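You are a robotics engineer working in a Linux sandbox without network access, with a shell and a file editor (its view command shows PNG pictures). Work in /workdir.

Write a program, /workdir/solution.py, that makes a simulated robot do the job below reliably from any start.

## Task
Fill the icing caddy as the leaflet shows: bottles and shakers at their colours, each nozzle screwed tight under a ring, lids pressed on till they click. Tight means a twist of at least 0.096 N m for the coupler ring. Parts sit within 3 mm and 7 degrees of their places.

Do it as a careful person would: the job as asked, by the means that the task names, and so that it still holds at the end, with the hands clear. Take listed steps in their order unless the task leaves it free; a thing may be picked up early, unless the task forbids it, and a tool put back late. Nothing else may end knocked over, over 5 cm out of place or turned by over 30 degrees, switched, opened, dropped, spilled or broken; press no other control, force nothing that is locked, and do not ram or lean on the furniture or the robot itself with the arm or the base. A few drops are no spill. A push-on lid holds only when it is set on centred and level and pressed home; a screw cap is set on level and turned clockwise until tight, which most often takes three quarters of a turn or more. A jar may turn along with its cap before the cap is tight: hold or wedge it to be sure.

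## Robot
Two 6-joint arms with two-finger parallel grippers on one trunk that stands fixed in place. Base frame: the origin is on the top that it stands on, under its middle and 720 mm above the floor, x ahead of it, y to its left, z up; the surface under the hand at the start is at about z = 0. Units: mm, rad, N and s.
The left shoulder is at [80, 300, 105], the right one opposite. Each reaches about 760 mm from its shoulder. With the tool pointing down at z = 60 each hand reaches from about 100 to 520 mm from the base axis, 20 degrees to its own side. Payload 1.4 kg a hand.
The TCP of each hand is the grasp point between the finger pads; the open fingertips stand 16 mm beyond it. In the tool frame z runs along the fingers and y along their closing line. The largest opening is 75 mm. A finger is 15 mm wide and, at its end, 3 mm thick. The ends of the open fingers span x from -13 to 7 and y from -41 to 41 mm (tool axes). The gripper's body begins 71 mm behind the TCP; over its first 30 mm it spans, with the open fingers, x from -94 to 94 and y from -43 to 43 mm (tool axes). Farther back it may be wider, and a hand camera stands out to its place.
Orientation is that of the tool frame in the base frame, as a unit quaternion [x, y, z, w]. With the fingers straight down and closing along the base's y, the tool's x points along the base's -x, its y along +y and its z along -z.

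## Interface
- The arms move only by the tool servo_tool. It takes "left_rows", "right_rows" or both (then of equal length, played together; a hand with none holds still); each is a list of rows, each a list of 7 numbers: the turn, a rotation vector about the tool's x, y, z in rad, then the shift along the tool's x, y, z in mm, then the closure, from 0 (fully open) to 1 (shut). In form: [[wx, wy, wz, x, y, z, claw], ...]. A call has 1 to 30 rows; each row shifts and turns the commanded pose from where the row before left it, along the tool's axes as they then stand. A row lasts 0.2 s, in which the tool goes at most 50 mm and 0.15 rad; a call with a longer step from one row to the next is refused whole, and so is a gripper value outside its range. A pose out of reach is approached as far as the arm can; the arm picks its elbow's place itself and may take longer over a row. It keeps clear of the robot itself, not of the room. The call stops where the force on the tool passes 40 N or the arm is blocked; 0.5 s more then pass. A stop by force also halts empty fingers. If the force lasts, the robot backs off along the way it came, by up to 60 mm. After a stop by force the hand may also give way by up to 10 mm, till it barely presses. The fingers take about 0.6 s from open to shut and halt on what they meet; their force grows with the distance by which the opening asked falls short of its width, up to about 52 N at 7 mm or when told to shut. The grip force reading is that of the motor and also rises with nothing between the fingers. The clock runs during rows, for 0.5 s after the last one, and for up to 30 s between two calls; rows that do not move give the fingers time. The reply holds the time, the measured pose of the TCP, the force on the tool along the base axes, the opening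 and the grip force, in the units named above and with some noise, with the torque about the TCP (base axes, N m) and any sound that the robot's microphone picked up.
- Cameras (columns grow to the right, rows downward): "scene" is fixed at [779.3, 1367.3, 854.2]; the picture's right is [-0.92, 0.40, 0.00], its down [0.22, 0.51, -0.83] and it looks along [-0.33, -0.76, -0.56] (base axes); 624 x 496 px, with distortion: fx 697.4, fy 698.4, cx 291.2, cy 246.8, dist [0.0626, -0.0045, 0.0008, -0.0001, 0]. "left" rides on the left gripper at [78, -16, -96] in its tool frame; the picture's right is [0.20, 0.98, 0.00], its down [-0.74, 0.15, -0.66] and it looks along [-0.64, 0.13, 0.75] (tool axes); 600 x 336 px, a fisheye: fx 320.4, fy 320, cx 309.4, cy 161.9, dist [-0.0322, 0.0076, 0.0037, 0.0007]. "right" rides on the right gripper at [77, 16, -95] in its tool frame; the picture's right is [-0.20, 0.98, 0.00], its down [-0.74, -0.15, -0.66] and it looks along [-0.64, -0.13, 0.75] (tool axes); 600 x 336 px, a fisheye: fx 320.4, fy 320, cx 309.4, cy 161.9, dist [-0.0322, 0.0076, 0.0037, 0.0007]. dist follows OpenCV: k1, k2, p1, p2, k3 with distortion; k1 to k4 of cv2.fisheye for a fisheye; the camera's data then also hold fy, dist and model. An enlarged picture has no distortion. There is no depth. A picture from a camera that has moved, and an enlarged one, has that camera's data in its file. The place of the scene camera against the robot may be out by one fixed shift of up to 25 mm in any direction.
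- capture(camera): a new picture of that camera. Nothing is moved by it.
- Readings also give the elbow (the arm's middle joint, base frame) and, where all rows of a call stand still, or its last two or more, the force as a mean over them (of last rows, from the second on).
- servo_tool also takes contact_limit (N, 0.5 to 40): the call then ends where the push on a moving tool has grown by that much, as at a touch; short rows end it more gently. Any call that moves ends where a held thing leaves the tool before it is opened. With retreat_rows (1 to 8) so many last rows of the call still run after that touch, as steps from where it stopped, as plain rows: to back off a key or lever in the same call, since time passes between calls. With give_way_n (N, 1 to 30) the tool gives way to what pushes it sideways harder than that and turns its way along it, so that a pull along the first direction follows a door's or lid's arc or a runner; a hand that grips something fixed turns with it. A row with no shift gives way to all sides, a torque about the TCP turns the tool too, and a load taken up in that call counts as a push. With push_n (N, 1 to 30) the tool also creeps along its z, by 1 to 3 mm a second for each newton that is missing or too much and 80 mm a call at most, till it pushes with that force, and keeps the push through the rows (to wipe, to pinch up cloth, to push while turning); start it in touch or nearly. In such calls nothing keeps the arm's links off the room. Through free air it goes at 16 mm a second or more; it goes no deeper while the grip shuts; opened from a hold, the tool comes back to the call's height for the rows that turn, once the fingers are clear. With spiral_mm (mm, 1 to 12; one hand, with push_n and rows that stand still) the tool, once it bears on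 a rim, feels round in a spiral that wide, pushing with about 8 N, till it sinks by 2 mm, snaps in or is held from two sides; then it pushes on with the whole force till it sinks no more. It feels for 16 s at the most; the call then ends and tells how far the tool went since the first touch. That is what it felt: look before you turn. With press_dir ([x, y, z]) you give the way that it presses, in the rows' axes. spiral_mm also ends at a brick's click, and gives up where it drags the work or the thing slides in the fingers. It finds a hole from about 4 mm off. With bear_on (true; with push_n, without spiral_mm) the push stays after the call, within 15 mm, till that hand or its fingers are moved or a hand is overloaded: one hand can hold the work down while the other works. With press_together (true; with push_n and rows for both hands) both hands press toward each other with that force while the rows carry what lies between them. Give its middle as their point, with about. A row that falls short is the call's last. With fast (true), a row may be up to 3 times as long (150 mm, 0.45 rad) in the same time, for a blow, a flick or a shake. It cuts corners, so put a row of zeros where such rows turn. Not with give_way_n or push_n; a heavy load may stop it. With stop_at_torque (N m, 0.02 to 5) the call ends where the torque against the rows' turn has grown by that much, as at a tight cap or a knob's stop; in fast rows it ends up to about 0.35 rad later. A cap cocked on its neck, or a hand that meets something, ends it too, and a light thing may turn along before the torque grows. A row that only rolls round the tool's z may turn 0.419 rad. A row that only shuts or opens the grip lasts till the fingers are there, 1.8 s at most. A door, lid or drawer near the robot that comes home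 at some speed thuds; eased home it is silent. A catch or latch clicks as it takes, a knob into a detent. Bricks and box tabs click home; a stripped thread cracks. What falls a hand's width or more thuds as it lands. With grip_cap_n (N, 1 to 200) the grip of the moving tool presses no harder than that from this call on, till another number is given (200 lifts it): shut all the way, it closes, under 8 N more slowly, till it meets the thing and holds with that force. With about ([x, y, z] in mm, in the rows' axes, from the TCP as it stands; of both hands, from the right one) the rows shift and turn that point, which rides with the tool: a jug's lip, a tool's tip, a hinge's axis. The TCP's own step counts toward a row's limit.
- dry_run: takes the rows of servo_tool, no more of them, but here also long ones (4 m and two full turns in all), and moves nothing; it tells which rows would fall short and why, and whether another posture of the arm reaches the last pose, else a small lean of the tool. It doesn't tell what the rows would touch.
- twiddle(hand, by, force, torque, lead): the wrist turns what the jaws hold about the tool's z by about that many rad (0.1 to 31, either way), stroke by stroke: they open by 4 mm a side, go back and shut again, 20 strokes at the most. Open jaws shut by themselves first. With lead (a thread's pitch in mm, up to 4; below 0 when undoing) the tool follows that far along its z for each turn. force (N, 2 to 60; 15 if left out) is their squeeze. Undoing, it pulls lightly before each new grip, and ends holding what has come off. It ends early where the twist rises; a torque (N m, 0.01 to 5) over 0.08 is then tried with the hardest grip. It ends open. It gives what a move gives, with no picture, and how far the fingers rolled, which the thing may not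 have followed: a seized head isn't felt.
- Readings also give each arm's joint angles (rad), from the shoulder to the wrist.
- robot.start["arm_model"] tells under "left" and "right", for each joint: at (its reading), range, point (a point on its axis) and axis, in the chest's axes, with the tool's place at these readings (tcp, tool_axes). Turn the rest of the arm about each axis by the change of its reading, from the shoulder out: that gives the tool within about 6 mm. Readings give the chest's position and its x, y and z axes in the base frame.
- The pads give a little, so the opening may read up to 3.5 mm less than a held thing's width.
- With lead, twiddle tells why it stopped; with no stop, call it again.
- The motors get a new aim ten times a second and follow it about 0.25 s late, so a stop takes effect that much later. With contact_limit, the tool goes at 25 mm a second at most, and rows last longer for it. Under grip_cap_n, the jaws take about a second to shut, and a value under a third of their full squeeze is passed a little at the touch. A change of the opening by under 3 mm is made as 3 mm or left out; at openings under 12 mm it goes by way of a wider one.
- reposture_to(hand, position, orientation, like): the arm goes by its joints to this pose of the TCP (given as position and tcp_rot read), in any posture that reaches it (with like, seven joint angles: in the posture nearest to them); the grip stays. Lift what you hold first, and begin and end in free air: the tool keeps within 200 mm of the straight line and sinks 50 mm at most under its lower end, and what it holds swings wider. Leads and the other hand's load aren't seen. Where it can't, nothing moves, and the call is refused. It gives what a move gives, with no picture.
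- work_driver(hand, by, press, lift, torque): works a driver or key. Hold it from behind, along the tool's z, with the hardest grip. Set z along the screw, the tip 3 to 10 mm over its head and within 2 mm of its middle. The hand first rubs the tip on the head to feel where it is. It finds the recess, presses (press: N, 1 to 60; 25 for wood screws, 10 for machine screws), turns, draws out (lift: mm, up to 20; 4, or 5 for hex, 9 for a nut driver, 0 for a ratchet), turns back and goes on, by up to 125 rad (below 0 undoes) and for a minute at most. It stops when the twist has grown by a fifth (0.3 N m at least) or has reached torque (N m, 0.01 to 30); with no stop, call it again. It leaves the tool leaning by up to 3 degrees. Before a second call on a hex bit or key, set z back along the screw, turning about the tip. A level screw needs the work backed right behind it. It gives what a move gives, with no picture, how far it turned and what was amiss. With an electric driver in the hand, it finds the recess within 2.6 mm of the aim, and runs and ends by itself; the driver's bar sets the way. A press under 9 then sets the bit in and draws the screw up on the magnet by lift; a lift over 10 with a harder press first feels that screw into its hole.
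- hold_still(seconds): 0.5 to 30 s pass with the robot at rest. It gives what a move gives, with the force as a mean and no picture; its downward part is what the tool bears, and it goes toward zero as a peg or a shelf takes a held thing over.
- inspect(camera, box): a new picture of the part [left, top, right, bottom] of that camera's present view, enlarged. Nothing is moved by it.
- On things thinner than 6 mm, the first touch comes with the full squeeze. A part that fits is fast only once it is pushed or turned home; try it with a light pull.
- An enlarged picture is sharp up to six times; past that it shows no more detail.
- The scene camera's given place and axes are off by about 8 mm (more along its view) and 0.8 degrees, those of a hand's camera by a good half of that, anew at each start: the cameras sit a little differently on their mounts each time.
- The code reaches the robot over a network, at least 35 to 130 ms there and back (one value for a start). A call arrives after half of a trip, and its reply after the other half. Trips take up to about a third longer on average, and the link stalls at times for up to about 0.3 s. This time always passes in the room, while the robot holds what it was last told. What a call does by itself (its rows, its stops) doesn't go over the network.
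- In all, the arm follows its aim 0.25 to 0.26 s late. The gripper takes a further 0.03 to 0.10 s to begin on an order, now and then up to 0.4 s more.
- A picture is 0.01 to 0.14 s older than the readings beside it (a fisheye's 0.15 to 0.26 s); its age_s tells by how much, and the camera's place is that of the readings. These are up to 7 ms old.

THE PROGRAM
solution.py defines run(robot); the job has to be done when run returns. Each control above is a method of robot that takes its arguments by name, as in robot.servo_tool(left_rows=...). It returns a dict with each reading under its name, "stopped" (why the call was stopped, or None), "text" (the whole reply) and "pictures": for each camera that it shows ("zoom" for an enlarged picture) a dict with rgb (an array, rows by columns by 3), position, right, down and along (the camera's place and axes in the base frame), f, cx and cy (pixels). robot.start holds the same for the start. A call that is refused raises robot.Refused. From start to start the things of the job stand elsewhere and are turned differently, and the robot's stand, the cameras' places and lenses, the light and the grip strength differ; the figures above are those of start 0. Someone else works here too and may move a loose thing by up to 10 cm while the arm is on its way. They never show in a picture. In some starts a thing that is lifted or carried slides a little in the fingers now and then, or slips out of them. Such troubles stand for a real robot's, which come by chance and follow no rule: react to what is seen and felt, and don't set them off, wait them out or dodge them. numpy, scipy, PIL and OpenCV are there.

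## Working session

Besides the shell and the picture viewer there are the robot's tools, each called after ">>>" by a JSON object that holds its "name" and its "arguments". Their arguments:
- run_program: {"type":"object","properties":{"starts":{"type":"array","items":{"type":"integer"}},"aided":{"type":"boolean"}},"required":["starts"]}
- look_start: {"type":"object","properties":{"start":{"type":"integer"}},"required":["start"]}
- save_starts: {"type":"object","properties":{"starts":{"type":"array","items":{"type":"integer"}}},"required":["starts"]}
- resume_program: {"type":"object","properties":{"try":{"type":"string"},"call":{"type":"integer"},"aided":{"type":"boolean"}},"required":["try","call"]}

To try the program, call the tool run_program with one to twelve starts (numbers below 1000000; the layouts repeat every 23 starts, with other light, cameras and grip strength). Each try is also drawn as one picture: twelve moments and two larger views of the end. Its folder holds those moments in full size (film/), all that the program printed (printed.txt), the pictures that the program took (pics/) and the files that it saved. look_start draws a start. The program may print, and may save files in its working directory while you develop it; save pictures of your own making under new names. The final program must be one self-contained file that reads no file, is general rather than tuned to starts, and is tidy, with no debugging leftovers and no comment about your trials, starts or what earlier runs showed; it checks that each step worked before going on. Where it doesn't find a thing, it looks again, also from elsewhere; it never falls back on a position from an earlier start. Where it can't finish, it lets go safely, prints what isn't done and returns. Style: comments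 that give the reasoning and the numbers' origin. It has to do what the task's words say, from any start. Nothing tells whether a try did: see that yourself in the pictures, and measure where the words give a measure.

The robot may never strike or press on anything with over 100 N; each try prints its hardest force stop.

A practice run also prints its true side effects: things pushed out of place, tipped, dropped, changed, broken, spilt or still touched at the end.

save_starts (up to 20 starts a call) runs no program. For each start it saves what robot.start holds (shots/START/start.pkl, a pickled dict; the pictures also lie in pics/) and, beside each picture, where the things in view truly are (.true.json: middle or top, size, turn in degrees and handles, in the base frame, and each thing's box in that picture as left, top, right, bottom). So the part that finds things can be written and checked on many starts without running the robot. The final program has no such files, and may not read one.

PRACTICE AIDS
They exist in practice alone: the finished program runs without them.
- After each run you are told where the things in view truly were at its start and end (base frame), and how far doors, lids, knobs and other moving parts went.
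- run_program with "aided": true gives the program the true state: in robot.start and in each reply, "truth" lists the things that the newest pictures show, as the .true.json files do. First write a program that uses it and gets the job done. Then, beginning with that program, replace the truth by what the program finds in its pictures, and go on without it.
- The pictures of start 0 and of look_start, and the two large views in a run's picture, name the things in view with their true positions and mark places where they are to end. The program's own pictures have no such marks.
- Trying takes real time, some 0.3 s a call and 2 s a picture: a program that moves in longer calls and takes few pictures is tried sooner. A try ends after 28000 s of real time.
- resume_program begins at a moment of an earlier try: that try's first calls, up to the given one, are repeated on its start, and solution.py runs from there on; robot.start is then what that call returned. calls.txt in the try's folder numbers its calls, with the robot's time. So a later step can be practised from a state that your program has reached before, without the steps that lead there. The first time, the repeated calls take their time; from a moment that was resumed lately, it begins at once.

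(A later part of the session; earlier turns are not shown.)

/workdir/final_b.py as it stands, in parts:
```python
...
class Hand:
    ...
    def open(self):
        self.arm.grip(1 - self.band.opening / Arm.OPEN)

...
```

>>> {"name": "run_program", "arguments": {"starts": [1035,1036,1037,1038,1039,1040,1041,1042,1043,1044,1045,1046], "aided": false}}

```text
start 1035: the program ran to its end; ended at 1830 s after 989 calls; force stops 0; side effects: none; picture: runs/045_start1035/film.png
truly, at the start (base frame, mm): sprinkle shaker middle [423.0, 673.0, 26.0], turned 99.0 degrees; icing bottle middle [587.0, 429.0, 49.0], turned -18.0 degrees; icing nozzle middle [267.0, 379.0, 16.0], turned 74.0 degrees; icing bottle middle [658.0, 339.0, 49.0], turned -135.0 degrees; icing nozzle middle [160.0, 235.0, 16.0], turned 90.0 degrees; icing bottle middle [634.0, 520.0, 49.0], turned 33.0 degrees; icing nozzle middle [270.0, 233.0, 22.0], turned 160.0 degrees; icing bottle middle [718.0, 400.0, 49.0], turned -135.0 degrees; icing nozzle middle [194.0, 252.0, 8.0], turned -135.0 degrees; sprinkle shaker middle [556.0, 485.0, 32.0], turned 55.0 degrees; sprinkle shaker middle [411.0, 409.0, 32.0], turned -151.0 degrees; coupler ring middle [209.0, 53.0, 14.0], turned -135.0 degrees; coupler ring middle [159.0, 4.0, 14.0], turned -135.0 degrees; coupler ring middle [139.0, 110.0, 14.0], turned 178.0 degrees; coupler ring middle [97.0, 43.0, 14.0], turned -42.0 degrees; shaker lid middle [258.0, 4.0, 13.0], turned -135.0 degrees
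truly, at the end (base frame, mm): sprinkle shaker middle [353.0, 162.0, 38.0], turned -134.0 degrees; icing bottle middle [467.0, 185.0, 55.0], turned -45.0 degrees; icing nozzle middle [467.0, 185.0, 106.0], turned 53.0 degrees; icing bottle middle [421.0, 139.0, 55.0], turned 135.0 degrees; icing nozzle middle [375.0, 95.0, 106.0], turned -41.0 degrees; icing bottle middle [376.0, 94.0, 55.0], turned -46.0 degrees; icing nozzle middle [421.0, 139.0, 106.0], turned -178.0 degrees; icing bottle middle [331.0, 49.0, 55.0], turned 134.0 degrees; icing nozzle middle [331.0, 49.0, 106.0], turned 5.0 degrees; sprinkle shaker middle [398.0, 208.0, 38.0], turned -131.0 degrees; sprinkle shaker middle [308.0, 118.0, 38.0], turned -123.0 degrees; coupler ring middle [421.0, 139.0, 88.0], turned -116.0 degrees; coupler ring middle [467.0, 185.0, 88.0], turned -101.0 degrees; coupler ring middle [376.0, 94.0, 88.0], turned -95.0 degrees; coupler ring middle [331.0, 49.0, 88.0], turned -180.0 degrees; shaker lid middle [353.0, 162.0, 63.0], turned -5.0 degrees
the fingers cannot be brought to a shaker
The caddy is filled.

start 1036: the program ran to its end; ended at 1699 s after 866 calls; force stops 0; side effects: none; picture: runs/045_start1036/film.png
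truly, at the start (base frame, mm): sprinkle shaker middle [620.0, 528.0, 32.0], turned -82.0 degrees; icing bottle middle [496.0, 334.0, 49.0], turned 37.0 degrees; icing nozzle middle [406.0, 314.0, 22.0], turned 42.0 degrees; icing bottle middle [681.0, 315.0, 49.0], turned -100.0 degrees; icing nozzle middle [271.0, 354.0, 16.0], turned -169.0 degrees; icing bottle middle [636.0, 453.0, 49.0], turned -87.0 degrees; icing nozzle middle [223.0, 222.0, 22.0], turned -70.0 degrees; icing bottle middle [718.0, 400.0, 49.0], turned -135.0 degrees; icing nozzle middle [223.0, 166.0, 22.0], turned -135.0 degrees; sprinkle shaker middle [507.0, 577.0, 16.0], turned 43.0 degrees; sprinkle shaker middle [444.0, 395.0, 32.0], turned 51.0 degrees; coupler ring middle [209.0, 53.0, 14.0], turned -135.0 degrees; coupler ring middle [159.0, 4.0, 14.0], turned -135.0 degrees; coupler ring middle [174.0, 193.0, 11.0], turned -53.0 degrees; coupler ring middle [122.0, 81.0, 14.0], turned 40.0 degrees; shaker lid middle [258.0, 4.0, 13.0], turned -135.0 degrees
truly, at the end (base frame, mm): sprinkle shaker middle [353.0, 163.0, 38.0], turned -53.0 degrees; icing bottle middle [467.0, 184.0, 55.0], turned -46.0 degrees; icing nozzle middle [375.0, 94.0, 106.0], turned -12.0 degrees; icing bottle middle [421.0, 139.0, 55.0], turned -46.0 degrees; icing nozzle middle [467.0, 185.0, 106.0], turned 172.0 degrees; icing bottle middle [375.0, 95.0, 55.0], turned 134.0 degrees; icing nozzle middle [330.0, 49.0, 106.0], turned 177.0 degrees; icing bottle middle [330.0, 49.0, 55.0], turned 136.0 degrees; icing nozzle middle [421.0, 139.0, 106.0], turned -104.0 degrees; sprinkle shaker middle [398.0, 208.0, 38.0], turned 24.0 degrees; sprinkle shaker middle [307.0, 117.0, 38.0], turned 83.0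 degrees; coupler ring middle [421.0, 139.0, 88.0], turned -116.0 degrees; coupler ring middle [467.0, 184.0, 88.0], turned -66.0 degrees; coupler ring middle [330.0, 49.0, 88.0], turned 2.0 degrees; coupler ring middle [375.0, 95.0, 88.0], turned 151.0 degrees; shaker lid middle [353.0, 163.0, 63.0], turned -75.0 degrees
a shaker slipped out of the fingers
The caddy is filled.

start 1037: the program ran to its end; ended at 1529 s after 810 calls; force stops 0; side effects: none; picture: runs/045_start1037/film.png
truly, at the start (base frame, mm): sprinkle shaker middle [164.0, -66.0, 32.0], turned 176.0 degrees; icing bottle middle [290.0, -145.0, 49.0], turned -90.0 degrees; icing nozzle middle [139.0, -336.0, 19.0], turned -51.0 degrees; icing bottle middle [394.0, -134.0, 49.0], turned -47.0 degrees; icing nozzle middle [138.0, -468.0, 19.0], turned -156.0 degrees; icing bottle middle [290.0, -60.0, 49.0], turned -90.0 degrees; icing nozzle middle [218.0, -524.0, 22.0], turned 13.0 degrees; icing bottle middle [362.0, -30.0, 49.0], turned -145.0 degrees; icing nozzle middle [111.0, -574.0, 8.0], turned -94.0 degrees; sprinkle shaker middle [229.0, -89.0, 32.0], turned -156.0 degrees; sprinkle shaker middle [182.0, -265.0, 32.0], turned 169.0 degrees; coupler ring middle [260.0, -665.0, 14.0], turned -90.0 degrees; coupler ring middle [260.0, -735.0, 14.0], turned -90.0 degrees; coupler ring middle [163.0, -662.0, 14.0], turned -94.0 degrees; coupler ring middle [45.0, -623.0, 8.0], turned 88.0 degrees; shaker lid middle [330.0, -665.0, 13.0], turned -90.0 degrees
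truly, at the end (base frame, mm): sprinkle shaker middle [284.0, -485.0, 38.0], turned 11.0 degrees; icing bottle middle [349.0, -389.0, 55.0], turned -92.0 degrees; icing nozzle middle [349.0, -581.0, 106.0], turned 77.0 degrees; icing bottle middle [349.0, -453.0, 55.0], turned 178.0 degrees; icing nozzle middle [348.0, -454.0, 106.0], turned 158.0 degrees; icing bottle middle [348.0, -518.0, 55.0], turned 89.0 degrees; icing nozzle middle [349.0, -390.0, 106.0], turned 141.0 degrees; icing bottle middle [349.0, -581.0, 55.0], turned 88.0 degrees; icing nozzle middle [348.0, -518.0, 106.0], turned 20.0 degrees; sprinkle shaker middle [284.0, -421.0, 38.0], turned 70.0 degrees; sprinkle shaker middle [284.0, -549.0, 38.0], turned 109.0 degrees; coupler ring middle [349.0, -453.0, 88.0], turned -26.0 degrees; coupler ring middle [348.0, -518.0, 88.0], turned -110.0 degrees; coupler ring middle [349.0, -581.0, 88.0], turned -53.0 degrees; coupler ring middle [349.0, -389.0, 88.0], turned 154.0 degrees; shaker lid middle [284.0, -421.0, 63.0], turned -60.0 degrees
The caddy is filled.

start 1038: the program ran to its end; ended at 1846 s after 979 calls; force stops 0; side effects: none; picture: runs/045_start1038/film.png
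truly, at the start (base frame, mm): sprinkle shaker middle [640.0, 554.0, 32.0], turned -113.0 degrees; icing bottle middle [564.0, 402.0, 49.0], turned -70.0 degrees; icing nozzle middle [435.0, 322.0, 22.0], turned 116.0 degrees; icing bottle middle [658.0, 339.0, 49.0], turned -135.0 degrees; icing nozzle middle [341.0, 246.0, 22.0], turned -51.0 degrees; icing bottle middle [670.0, 405.0, 49.0], turned -126.0 degrees; icing nozzle middle [257.0, 256.0, 22.0], turned 112.0 degrees; icing bottle middle [731.0, 433.0, 49.0], turned -58.0 degrees; icing nozzle middle [219.0, 234.0, 19.0], turned -137.0 degrees; sprinkle shaker middle [473.0, 618.0, 26.0], turned 64.0 degrees; sprinkle shaker middle [394.0, 464.0, 16.0], turned -136.0 degrees; coupler ring middle [209.0, 53.0, 14.0], turned -135.0 degrees; coupler ring middle [170.0, -6.0, 14.0], turned 34.0 degrees; coupler ring middle [139.0, 215.0, 8.0], turned -175.0 degrees; coupler ring middle [110.0, 53.0, 14.0], turned -135.0 degrees; shaker lid middle [258.0, 4.0, 13.0], turned -135.0 degrees
truly, at the end (base frame, mm): sprinkle shaker middle [353.0, 163.0, 38.0], turned -101.0 degrees; icing bottle middle [467.0, 185.0, 55.0], turned -136.0 degrees; icing nozzle middle [467.0, 185.0, 106.0], turned 64.0 degrees; icing bottle middle [421.0, 139.0, 55.0], turned -45.0 degrees; icing nozzle middle [421.0, 138.0, 106.0], turned -118.0 degrees; icing bottle middle [376.0, 95.0, 55.0], turned -137.0 degrees; icing nozzle middle [376.0, 94.0, 106.0], turned 44.0 degrees; icing bottle middle [331.0, 49.0, 55.0], turned -136.0 degrees; icing nozzle middle [331.0, 49.0, 106.0], turned -140.0 degrees; sprinkle shaker middle [398.0, 208.0, 38.0], turned -44.0 degrees; sprinkle shaker middle [308.0, 118.0, 38.0], turned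 123.0 degrees; coupler ring middle [421.0, 139.0, 88.0], turned -115.0 degrees; coupler ring middle [467.0, 185.0, 88.0], turned 79.0 degrees; coupler ring middle [331.0, 49.0, 88.0], turned 34.0 degrees; coupler ring middle [376.0, 95.0, 88.0], turned -18.0 degrees; shaker lid middle [353.0, 163.0, 63.0], turned -60.0 degrees
a nozzle slipped out of the fingers
The caddy is filled.

start 1039: the program ran to its end; ended at 1746 s after 995 calls; force stops 0; side effects: none; picture: runs/045_start1039/film.png
truly, at the start (base frame, mm): sprinkle shaker middle [581.0, 574.0, 32.0], turned 136.0 degrees; icing bottle middle [591.0, 485.0, 49.0], turned 171.0 degrees; icing nozzle middle [263.0, 447.0, 16.0], turned -53.0 degrees; icing bottle middle [658.0, 410.0, 49.0], turned -135.0 degrees; icing nozzle middle [185.0, 360.0, 16.0], turned 102.0 degrees; icing bottle middle [663.0, 553.0, 49.0], turned 113.0 degrees; icing nozzle middle [133.0, 332.0, 16.0], turned 118.0 degrees; icing bottle middle [718.0, 470.0, 49.0], turned -135.0 degrees; icing nozzle middle [159.0, 226.0, 22.0], turned -76.0 degrees; sprinkle shaker middle [473.0, 664.0, 26.0], turned 131.0 degrees; sprinkle shaker middle [505.0, 489.0, 32.0], turned -161.0 degrees; coupler ring middle [209.0, 124.0, 14.0], turned -135.0 degrees; coupler ring middle [159.0, 74.0, 14.0], turned -135.0 degrees; coupler ring middle [161.0, 151.0, 14.0], turned 50.0 degrees; coupler ring middle [110.0, 124.0, 14.0], turned -135.0 degrees; shaker lid middle [258.0, 74.0, 13.0], turned -135.0 degrees
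truly, at the end (base frame, mm): sprinkle shaker middle [353.0, 233.0, 38.0], turned 135.0 degrees; icing bottle middle [467.0, 255.0, 55.0], turned 135.0 degrees; icing nozzle middle [466.0, 254.0, 106.0], turned -91.0 degrees; icing bottle middle [421.0, 211.0, 55.0], turned -137.0 degrees; icing nozzle middle [422.0, 211.0, 106.0], turned 16.0 degrees; icing bottle middle [376.0, 165.0, 55.0], turned 135.0 degrees; icing nozzle middle [331.0, 119.0, 106.0], turned 115.0 degrees; icing bottle middle [331.0, 120.0, 55.0], turned 133.0 degrees; icing nozzle middle [376.0, 165.0, 106.0], turned 147.0 degrees; sprinkle shaker middle [398.0, 278.0, 38.0], turned 122.0 degrees; sprinkle shaker middle [308.0, 188.0, 38.0], turned 169.0 degrees; coupler ring middle [421.0, 211.0, 88.0], turned -108.0 degrees; coupler ring middle [467.0, 255.0, 88.0], turned -52.0 degrees; coupler ring middle [376.0, 165.0, 88.0], turned 123.0 degrees; coupler ring middle [331.0, 120.0, 88.0], turned 102.0 degrees; shaker lid middle [398.0, 278.0, 63.0], turned -5.0 degrees
The caddy is filled.

start 1040: the program ran to its end; ended at 1916 s after 994 calls; force stops 0; side effects: none; picture: runs/045_start1040/film.png
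truly, at the start (base frame, mm): sprinkle shaker middle [567.0, 633.0, 16.0], turned -141.0 degrees; icing bottle middle [597.0, 400.0, 49.0], turned -135.0 degrees; icing nozzle middle [371.0, 399.0, 16.0], turned -120.0 degrees; icing bottle middle [658.0, 339.0, 49.0], turned -135.0 degrees; icing nozzle middle [296.0, 223.0, 22.0], turned -163.0 degrees; icing bottle middle [622.0, 464.0, 49.0], turned -157.0 degrees; icing nozzle middle [256.0, 170.0, 22.0], turned -100.0 degrees; icing bottle middle [718.0, 400.0, 49.0], turned -135.0 degrees; icing nozzle middle [187.0, 165.0, 22.0], turned -40.0 degrees; sprinkle shaker middle [396.0, 628.0, 26.0], turned -177.0 degrees; sprinkle shaker middle [490.0, 433.0, 32.0], turned 6.0 degrees; coupler ring middle [209.0, 53.0, 14.0], turned -135.0 degrees; coupler ring middle [159.0, 4.0, 14.0], turned -135.0 degrees; coupler ring middle [159.0, 103.0, 14.0], turned -135.0 degrees; coupler ring middle [121.0, 64.0, 14.0], turned -59.0 degrees; shaker lid middle [258.0, 4.0, 13.0], turned -135.0 degrees
truly, at the end (base frame, mm): sprinkle shaker middle [354.0, 163.0, 38.0], turned 95.0 degrees; icing bottle middle [467.0, 185.0, 55.0], turned -47.0 degrees; icing nozzle middle [376.0, 93.0, 106.0], turned -102.0 degrees; icing bottle middle [421.0, 139.0, 55.0], turned -136.0 degrees; icing nozzle middle [467.0, 185.0, 106.0], turned -120.0 degrees; icing bottle middle [376.0, 94.0, 55.0], turned -135.0 degrees; icing nozzle middle [330.0, 49.0, 106.0], turned -135.0 degrees; icing bottle middle [331.0, 49.0, 55.0], turned 133.0 degrees; icing nozzle middle [421.0, 139.0, 106.0], turned 5.0 degrees; sprinkle shaker middle [398.0, 208.0, 38.0], turned -84.0 degrees; sprinkle shaker middle [307.0, 117.0, 38.0],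 turned -40.0 degrees; coupler ring middle [421.0, 139.0, 88.0], turned -116.0 degrees; coupler ring middle [467.0, 185.0, 88.0], turned -66.0 degrees; coupler ring middle [376.0, 94.0, 88.0], turned -35.0 degrees; coupler ring middle [331.0, 49.0, 88.0], turned 59.0 degrees; shaker lid middle [398.0, 208.0, 63.0], turned -5.0 degrees
a bottle slipped out of the fingers
a bottle is no longer where it was
the fingers cannot be brought to a shaker
The caddy is filled.

start 1041: the program ran to its end; ended at 1942 s after 1063 calls; force stops 0; side effects: none; picture: runs/045_start1041/film.png
truly, at the start (base frame, mm): sprinkle shaker middle [482.0, 540.0, 16.0], turned -129.0 degrees; icing bottle middle [598.0, 400.0, 49.0], turned -135.0 degrees; icing nozzle middle [381.0, 342.0, 22.0], turned 144.0 degrees; icing bottle middle [699.0, 330.0, 49.0], turned 172.0 degrees; icing nozzle middle [313.0, 298.0, 22.0], turned -146.0 degrees; icing bottle middle [658.0, 460.0, 49.0], turned -135.0 degrees; icing nozzle middle [232.0, 248.0, 19.0], turned 37.0 degrees; icing bottle middle [718.0, 400.0, 49.0], turned -135.0 degrees; icing nozzle middle [218.0, 138.0, 22.0], turned -25.0 degrees; sprinkle shaker middle [589.0, 486.0, 32.0], turned -89.0 degrees; sprinkle shaker middle [460.0, 346.0, 32.0], turned -174.0 degrees; coupler ring middle [220.0, 43.0, 14.0], turned 112.0 degrees; coupler ring middle [159.0, 4.0, 14.0], turned -135.0 degrees; coupler ring middle [149.0, 280.0, 8.0], turned 35.0 degrees; coupler ring middle [125.0, 54.0, 14.0], turned -115.0 degrees; shaker lid middle [289.0, -5.0, 13.0], turned -127.0 degrees
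truly, at the end (base frame, mm): sprinkle shaker middle [353.0, 162.0, 38.0], turned -145.0 degrees; icing bottle middle [466.0, 185.0, 55.0], turned -135.0 degrees; icing nozzle middle [466.0, 185.0, 106.0], turned 133.0 degrees; icing bottle middle [421.0, 139.0, 55.0], turned 45.0 degrees; icing nozzle middle [376.0, 94.0, 106.0], turned -163.0 degrees; icing bottle middle [376.0, 94.0, 55.0], turned -134.0 degrees; icing nozzle middle [332.0, 49.0, 106.0], turned -144.0 degrees; icing bottle middle [331.0, 49.0, 55.0], turned 44.0 degrees; icing nozzle middle [421.0, 139.0, 106.0], turned 72.0 degrees; sprinkle shaker middle [398.0, 208.0, 38.0], turned -67.0 degrees; sprinkle shaker middle [308.0, 117.0, 38.0], turned -123.0 degrees; coupler ring middle [421.0, 139.0, 88.0], turned 176.0 degrees; coupler ring middle [466.0, 185.0, 88.0], turned -71.0 degrees; coupler ring middle [331.0, 49.0, 88.0], turned -147.0 degrees; coupler ring middle [376.0, 94.0, 88.0], turned -43.0 degrees; shaker lid middle [353.0, 162.0, 63.0], turned -25.0 degrees
a bottle slipped out of the fingers
a nozzle slipped out of the fingers
The caddy is filled.

start 1042: the program ran to its end; ended at 1511 s after 825 calls; force stops 0; side effects: none; picture: runs/045_start1042/film.png
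truly, at the start (base frame, mm): icing bottle middle [309.0, -145.0, 49.0], turned -118.0 degrees; icing nozzle middle [135.0, -316.0, 16.0], turned -64.0 degrees; icing bottle middle [399.0, -129.0, 49.0], turned 28.0 degrees; icing nozzle middle [61.0, -470.0, 16.0], turned 156.0 degrees; icing bottle middle [264.0, -69.0, 49.0], turned 49.0 degrees; icing nozzle middle [152.0, -528.0, 22.0], turned 54.0 degrees; icing bottle middle [375.0, -60.0, 49.0], turned -90.0 degrees; icing nozzle middle [108.0, -622.0, 16.0], turned 180.0 degrees; sprinkle shaker middle [168.0, -83.0, 32.0], turned -142.0 degrees; sprinkle shaker middle [201.0, -261.0, 32.0], turned -109.0 degrees; coupler ring middle [260.0, -665.0, 14.0], turned -90.0 degrees; coupler ring middle [260.0, -735.0, 14.0], turned -90.0 degrees; coupler ring middle [178.0, -594.0, 14.0], turned -77.0 degrees; coupler ring middle [210.0, -760.0, 14.0], turned 1.0 degrees; shaker lid middle [330.0, -665.0, 13.0], turned -90.0 degrees; shaker lid middle [341.0, -725.0, 13.0], turned -112.0 degrees
truly, at the end (base frame, mm): sprinkle shaker middle [285.0, -484.0, 38.0], turned 116.0 degrees; icing bottle middle [350.0, -390.0, 55.0], turned 179.0 degrees; icing nozzle middle [348.0, -582.0, 106.0], turned 39.0 degrees; icing bottle middle [349.0, -454.0, 55.0], turned -91.0 degrees; icing nozzle middle [348.0, -454.0, 106.0], turned -168.0 degrees; icing bottle middle [348.0, -517.0, 55.0], turned 89.0 degrees; icing nozzle middle [349.0, -517.0, 106.0], turned 114.0 degrees; icing bottle middle [348.0, -582.0, 55.0], turned -180.0 degrees; icing nozzle middle [349.0, -390.0, 106.0], turned -117.0 degrees; sprinkle shaker middle [285.0, -421.0, 38.0], turned 65.0 degrees; sprinkle shaker middle [285.0,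 -548.0, 38.0], turned -169.0 degrees; coupler ring middle [349.0, -454.0, 88.0], turned -39.0 degrees; coupler ring middle [348.0, -517.0, 88.0], turned -109.0 degrees; coupler ring middle [350.0, -390.0, 88.0], turned -21.0 degrees; coupler ring middle [348.0, -582.0, 88.0], turned 31.0 degrees; shaker lid middle [285.0, -421.0, 63.0], turned -60.0 degrees
a bottle slipped out of the fingers
The caddy is filled.

start 1043: the program ran to its end; ended at 1613 s after 871 calls; force stops 0; side effects: none; picture: runs/045_start1043/film.png
truly, at the start (base frame, mm): sprinkle shaker middle [642.0, 591.0, 32.0], turned 27.0 degrees; icing bottle middle [597.0, 470.0, 49.0], turned -135.0 degrees; icing nozzle middle [379.0, 416.0, 22.0], turned -15.0 degrees; icing bottle middle [673.0, 410.0, 49.0], turned 177.0 degrees; icing nozzle middle [210.0, 350.0, 16.0], turned -123.0 degrees; icing bottle middle [690.0, 546.0, 49.0], turned 30.0 degrees; icing nozzle middle [258.0, 238.0, 22.0], turned 75.0 degrees; icing bottle middle [718.0, 470.0, 49.0], turned -135.0 degrees; icing nozzle middle [164.0, 405.0, 16.0], turned -100.0 degrees; sprinkle shaker middle [470.0, 650.0, 26.0], turned 140.0 degrees; sprinkle shaker middle [466.0, 518.0, 32.0], turned -27.0 degrees; coupler ring middle [209.0, 124.0, 14.0], turned -135.0 degrees; coupler ring middle [159.0, 74.0, 14.0], turned -135.0 degrees; coupler ring middle [178.0, 167.0, 14.0], turned 158.0 degrees; coupler ring middle [119.0, 136.0, 14.0], turned -144.0 degrees; shaker lid middle [260.0, 64.0, 13.0], turned 90.0 degrees
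truly, at the end (base frame, mm): sprinkle shaker middle [353.0, 233.0, 38.0], turned 42.0 degrees; icing bottle middle [467.0, 255.0, 55.0], turned -135.0 degrees; icing nozzle middle [467.0, 255.0, 106.0], turned -38.0 degrees; icing bottle middle [421.0, 211.0, 55.0], turned -137.0 degrees; icing nozzle middle [421.0, 211.0, 106.0], turned 107.0 degrees; icing bottle middle [376.0, 165.0, 55.0], turned 44.0 degrees; icing nozzle middle [376.0, 165.0, 106.0], turned -23.0 degrees; icing bottle middle [331.0, 120.0, 55.0], turned 133.0 degrees; icing nozzle middle [331.0, 120.0, 106.0], turned 175.0 degrees; sprinkle shaker middle [399.0, 279.0, 38.0], turned -68.0 degrees; sprinkle shaker middle [307.0, 188.0, 38.0], turned 76.0 degrees; coupler ring middle [421.0, 211.0, 88.0], turned -137.0 degrees; coupler ring middle [467.0, 255.0, 88.0], turned -64.0 degrees; coupler ring middle [376.0, 165.0, 88.0], turned 141.0 degrees; coupler ring middle [331.0, 120.0, 88.0], turned 100.0 degrees; shaker lid middle [399.0, 279.0, 63.0], turned -165.0 degrees
a nozzle is no longer where it was
The caddy is filled.

start 1044: the program ran to its end; ended at 1711 s after 903 calls; force stops 0; side effects: none; picture: runs/045_start1044/film.png
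truly, at the start (base frame, mm): sprinkle shaker middle [499.0, 649.0, 26.0], turned 137.0 degrees; icing bottle middle [598.0, 400.0, 49.0], turned -135.0 degrees; icing nozzle middle [387.0, 314.0, 22.0], turned 72.0 degrees; icing bottle middle [658.0, 339.0, 49.0], turned -135.0 degrees; icing nozzle middle [335.0, 286.0, 22.0], turned -79.0 degrees; icing bottle middle [657.0, 460.0, 49.0], turned -135.0 degrees; icing nozzle middle [250.0, 148.0, 22.0], turned -145.0 degrees; icing bottle middle [740.0, 442.0, 49.0], turned 115.0 degrees; icing nozzle middle [161.0, 183.0, 16.0], turned 16.0 degrees; sprinkle shaker middle [432.0, 589.0, 26.0], turned -55.0 degrees; sprinkle shaker middle [443.0, 402.0, 32.0], turned 136.0 degrees; coupler ring middle [209.0, 53.0, 14.0], turned -135.0 degrees; coupler ring middle [156.0, -16.0, 14.0], turned -77.0 degrees; coupler ring middle [130.0, 142.0, 12.0], turned -140.0 degrees; coupler ring middle [99.0, 78.0, 14.0], turned -47.0 degrees; shaker lid middle [258.0, 4.0, 13.0], turned -135.0 degrees
truly, at the end (base frame, mm): sprinkle shaker middle [353.0, 163.0, 38.0], turned 142.0 degrees; icing bottle middle [467.0, 184.0, 55.0], turned -44.0 degrees; icing nozzle middle [421.0, 139.0, 106.0], turned 16.0 degrees; icing bottle middle [422.0, 140.0, 55.0], turned -47.0 degrees; icing nozzle middle [467.0, 184.0, 106.0], turned -119.0 degrees; icing bottle middle [376.0, 95.0, 55.0], turned -138.0 degrees; icing nozzle middle [331.0, 50.0, 106.0], turned 149.0 degrees; icing bottle middle [331.0, 49.0, 55.0], turned 43.0 degrees; icing nozzle middle [376.0, 94.0, 106.0], turned -82.0 degrees; sprinkle shaker middle [398.0, 207.0, 38.0], turned -40.0 degrees; sprinkle shaker middle [308.0, 117.0, 38.0], turned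 162.0 degrees; coupler ring middle [467.0, 184.0, 88.0], turned -106.0 degrees; coupler ring middle [422.0, 140.0, 88.0], turned -60.0 degrees; coupler ring middle [376.0, 95.0, 88.0], turned 92.0 degrees; coupler ring middle [331.0, 49.0, 88.0], turned 175.0 degrees; shaker lid middle [353.0, 163.0, 63.0], turned -5.0 degrees
a nozzle is no longer where it was
The caddy is filled.

start 1045: the program ran to its end; ended at 1611 s after 844 calls; force stops 0; side effects: none; picture: runs/045_start1045/film.png
truly, at the start (base frame, mm): sprinkle shaker middle [106.0, -72.0, 26.0], turned 19.0 degrees; icing bottle middle [290.0, -145.0, 49.0], turned -90.0 degrees; icing nozzle middle [137.0, -318.0, 19.0], turned -100.0 degrees; icing bottle middle [396.0, -147.0, 49.0], turned 82.0 degrees; icing nozzle middle [130.0, -426.0, 16.0], turned 31.0 degrees; icing bottle middle [290.0, -60.0, 49.0], turned -90.0 degrees; icing nozzle middle [113.0, -539.0, 8.0], turned 94.0 degrees; icing bottle middle [375.0, -60.0, 49.0], turned -90.0 degrees; icing nozzle middle [72.0, -547.0, 16.0], turned 6.0 degrees; sprinkle shaker middle [205.0, -100.0, 32.0], turned -90.0 degrees; sprinkle shaker middle [163.0, -166.0, 32.0], turned -123.0 degrees; coupler ring middle [260.0, -665.0, 14.0], turned -90.0 degrees; coupler ring middle [260.0, -735.0, 14.0], turned -90.0 degrees; coupler ring middle [137.0, -684.0, 11.0], turned -27.0 degrees; coupler ring middle [190.0, -735.0, 14.0], turned -90.0 degrees; shaker lid middle [330.0, -665.0, 13.0], turned -90.0 degrees
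truly, at the end (base frame, mm): sprinkle shaker middle [285.0, -484.0, 38.0], turned -144.0 degrees; icing bottle middle [349.0, -390.0, 55.0], turned -90.0 degrees; icing nozzle middle [349.0, -582.0, 106.0], turned -15.0 degrees; icing bottle middle [349.0, -454.0, 55.0], turned -1.0 degrees; icing nozzle middle [349.0, -454.0, 106.0], turned -40.0 degrees; icing bottle middle [349.0, -517.0, 55.0], turned 179.0 degrees; icing nozzle middle [349.0, -517.0, 106.0], turned -123.0 degrees; icing bottle middle [350.0, -582.0, 55.0], turned 180.0 degrees; icing nozzle middle [349.0, -390.0, 106.0], turned 125.0 degrees; sprinkle shaker middle [284.0, -421.0, 38.0], turned 125.0 degrees; sprinkle shaker middle [284.0, -549.0, 38.0], turned 132.0 degrees; coupler ring middle [349.0, -390.0, 88.0], turned -31.0 degrees; coupler ring middle [349.0, -517.0, 88.0], turned -52.0 degrees; coupler ring middle [350.0, -582.0, 88.0], turned -69.0 degrees; coupler ring middle [349.0, -454.0, 88.0], turned -46.0 degrees; shaker lid middle [284.0, -421.0, 63.0], turned -65.0 degrees
a lid is no longer where it was
The caddy is filled.

start 1046: the program ran to its end; ended at 1791 s after 962 calls; force stops 0; side effects: none; picture: runs/045_start1046/film.png
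truly, at the start (base frame, mm): sprinkle shaker middle [529.0, 618.0, 26.0], turned -74.0 degrees; icing bottle middle [537.0, 382.0, 49.0], turned -31.0 degrees; icing nozzle middle [435.0, 351.0, 22.0], turned 4.0 degrees; icing bottle middle [668.0, 347.0, 49.0], turned -124.0 degrees; icing nozzle middle [288.0, 287.0, 22.0], turned 120.0 degrees; icing bottle middle [675.0, 489.0, 49.0], turned -4.0 degrees; icing nozzle middle [210.0, 302.0, 16.0], turned 9.0 degrees; icing bottle middle [732.0, 449.0, 49.0], turned -127.0 degrees; icing nozzle middle [223.0, 166.0, 22.0], turned -135.0 degrees; sprinkle shaker middle [576.0, 476.0, 32.0], turned 131.0 degrees; sprinkle shaker middle [421.0, 537.0, 26.0], turned -72.0 degrees; coupler ring middle [200.0, 36.0, 14.0], turned -135.0 degrees; coupler ring middle [159.0, 4.0, 14.0], turned -135.0 degrees; coupler ring middle [124.0, 130.0, 13.0], turned 42.0 degrees; coupler ring middle [110.0, 32.0, 14.0], turned -29.0 degrees; shaker lid middle [258.0, 4.0, 13.0], turned -135.0 degrees
truly, at the end (base frame, mm): sprinkle shaker middle [353.0, 161.0, 38.0], turned -58.0 degrees; icing bottle middle [467.0, 185.0, 55.0], turned -46.0 degrees; icing nozzle middle [467.0, 185.0, 106.0], turned -30.0 degrees; icing bottle middle [421.0, 139.0, 55.0], turned -45.0 degrees; icing nozzle middle [376.0, 96.0, 106.0], turned 95.0 degrees; icing bottle middle [376.0, 95.0, 55.0], turned -45.0 degrees; icing nozzle middle [330.0, 49.0, 106.0], turned -154.0 degrees; icing bottle middle [330.0, 49.0, 55.0], turned 135.0 degrees; icing nozzle middle [421.0, 139.0, 106.0], turned -106.0 degrees; sprinkle shaker middle [398.0, 207.0, 38.0], turned -54.0 degrees; sprinkle shaker middle [308.0, 118.0, 38.0], turned -12.0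 degrees; coupler ring middle [467.0, 185.0, 88.0], turned -31.0 degrees; coupler ring middle [421.0, 139.0, 88.0], turned -101.0 degrees; coupler ring middle [330.0, 49.0, 88.0], turned -98.0 degrees; coupler ring middle [376.0, 95.0, 88.0], turned -136.0 degrees; shaker lid middle [353.0, 161.0, 63.0], turned 0.0 degrees
The caddy is filled.
```

```bash
cd /workdir && ls runs/045_start1035 runs/045_start1035/film | head -40 && head -c 1500 runs/045_start1035/calls.txt && python3 -c "
from PIL import Image
print(Image.open('runs/045_start1035/film.png').size)"
```

```text
runs/045_start1035:
calls.txt
film
film.png
pics
printed.txt
solution.py

runs/045_start1035/film:
00_0s.png
01_54s.png
02_111s.png
03_185s.png
04_292s.png
05_453s.png
06_631s.png
07_829s.png
08_1023s.png
09_1264s.png
10_1561s.png
11_1830s.png
1 2.6 s servo_tool
2 2.7 s inspect
3 7.3 s servo_tool
4 8.5 s servo_tool
5 8.6 s inspect
6 11.9 s servo_tool
7 12.0 s inspect
8 15.3 s servo_tool
9 15.4 s inspect
10 15.6 s inspect
11 16.1 s inspect
12 16.6 s inspect
13 17.2 s inspect
14 17.8 s inspect
15 18.3 s inspect
16 18.8 s inspect
17 19.3 s inspect
18 19.6 s inspect
19 19.9 s inspect
20 20.2 s inspect
21 20.5 s inspect
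22 21.1 s inspect
23 21.4 s inspect
24 21.8 s inspect
25 26.7 s servo_tool
26 26.8 s inspect
27 27.0 s inspect
28 27.5 s inspect
29 28.1 s inspect
30 28.7 s inspect
31 29.7 s inspect
32 30.4 s inspect
33 30.8 s inspect
34 31.3 s inspect
35 32.2 s inspect
36 32.6 s inspect
37 33.0 s inspect
38 33.3 s inspect
39 33.6 s inspect
40 34.0 s inspect
41 38.2 s servo_tool
42 38.3 s inspect
43 38.6 s inspect
44 39.1 s inspect
45 39.8 s inspect
46 40.2 s inspect
47 43.2 s servo_tool
48 43.3 s inspect
49 47.1 s servo_tool
50 47.2 s inspect
51 54.4 s servo_tool
52 55.1 s servo_tool
53 55.2 s inspect
54 55.5 s inspect
55 56.4 s inspect
56 57.0 s inspect
57 57.5 s inspect
58 58.0 s inspect
59 60.9 s servo_tool
60 61.0 s inspect
61 61.2 s inspect
62 65.7 s servo_tool
63 65.7 s inspect
64 71.8 s servo_tool
65 71.8 s inspect
66 76.5 s servo_tool
67 76.5 s inspect
68 76.9 s inspect
69 77.4 s inspect
70 77.9 s inspect
71 78.3 s inspect
72 84.0 s servo_tool
73 84.0 s inspect
74 84.3 s inspect
75 84.8 s inspect
76 92.2 s servo_tool
77 96.5 s servo_tool
78 97.7 s servo_tool
79 97.8 s inspect
80 100.9 s servo_tool
81 105.1 s se(1280, 1000)
```

View /workdir/runs/045_start1040/film.png

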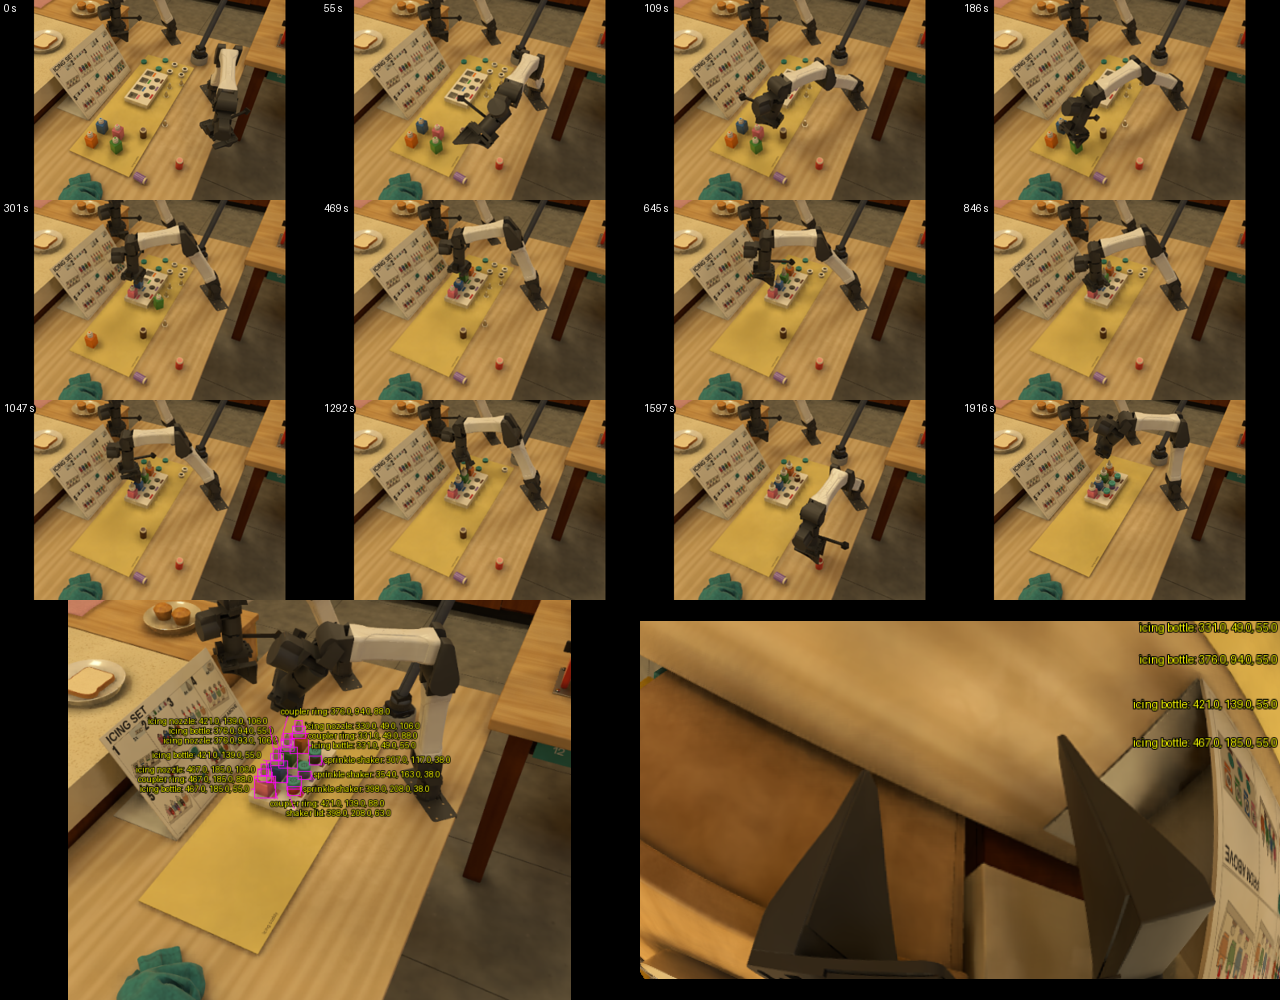

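```bash
cd /workdir && ls runs/045_start1035/pics | tail -12; tail -25 runs/045_start1035/calls.txt; cat exp/t95.py
```

```text
982_zoom.json
982_zoom.png
985_zoom.json
985_zoom.png
987_zoom.json
987_zoom.png
989_zoom.json
989_zoom.png
991_zoom.json
991_zoom.png
993_zoom.json
993_zoom.png
965 1788.9 s inspect
966 1790.3 s servo_tool
967 1792.5 s servo_tool
968 1792.5 s inspect
969 1793.9 s servo_tool
970 1800.6 s servo_tool
971 1806.2 s servo_tool
972 1806.3 s inspect
973 1809.0 s servo_tool
974 1809.0 s inspect
975 1811.7 s servo_tool
976 1811.8 s inspect
977 1814.7 s servo_tool
978 1814.8 s inspect
979 1816.0 s servo_tool
980 1817.2 s servo_tool
981 1818.4 s servo_tool
982 1819.8 s servo_tool
983 1820.7 s servo_tool
984 1822.9 s servo_tool
985 1823.0 s inspect
986 1826.4 s servo_tool
987 1827.5 s servo_tool
988 1827.6 s inspect
989 1829.9 s servo_tool
import glob,json,os,cv2,numpy as np,sys
run=sys.argv[1];pt=np.array(eval(sys.argv[2]));t0=float(sys.argv[3]);t1=float(sys.argv[4])
calls=[l.split() for l in open(f'runs/{run}/calls.txt')];ins=[c for c in calls if c[3]=='inspect']
files=sorted(glob.glob(f'runs/{run}/pics/*_zoom.png'),key=lambda p:int(os.path.basename(p).split('_')[0]))
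print(len(ins),len(files));tiles=[]
for c,f in zip(ins,files):
    if t0<float(c[1])<t1:
        p=json.load(open(f[:-4]+'.json'));d=pt-p['position'];z=d@p['along'];u=np.array([d@p['right'],d@p['down']])/z*p['f']+[p['cx'],p['cy']]
        if z>0 and (u>0).all() and (u<600).all() and p["f"]/z>2.5 and np.linalg.norm(d)<420:
            t=cv2.resize(cv2.imread(f),(230,230),interpolation=cv2.INTER_AREA);cv2.putText(t,'%s %ss d%d'%(c[0],c[1],z),(2,12),0,.45,(255,255,255));tiles.append(t)
print(len(tiles))
while len(tiles)%6:tiles.append(tiles[0]*0)
cv2.imwrite('v/a.png',np.vstack([np.hstack(tiles[i:i+6]) for i in range(0,min(len(tiles),30),6)]))
```

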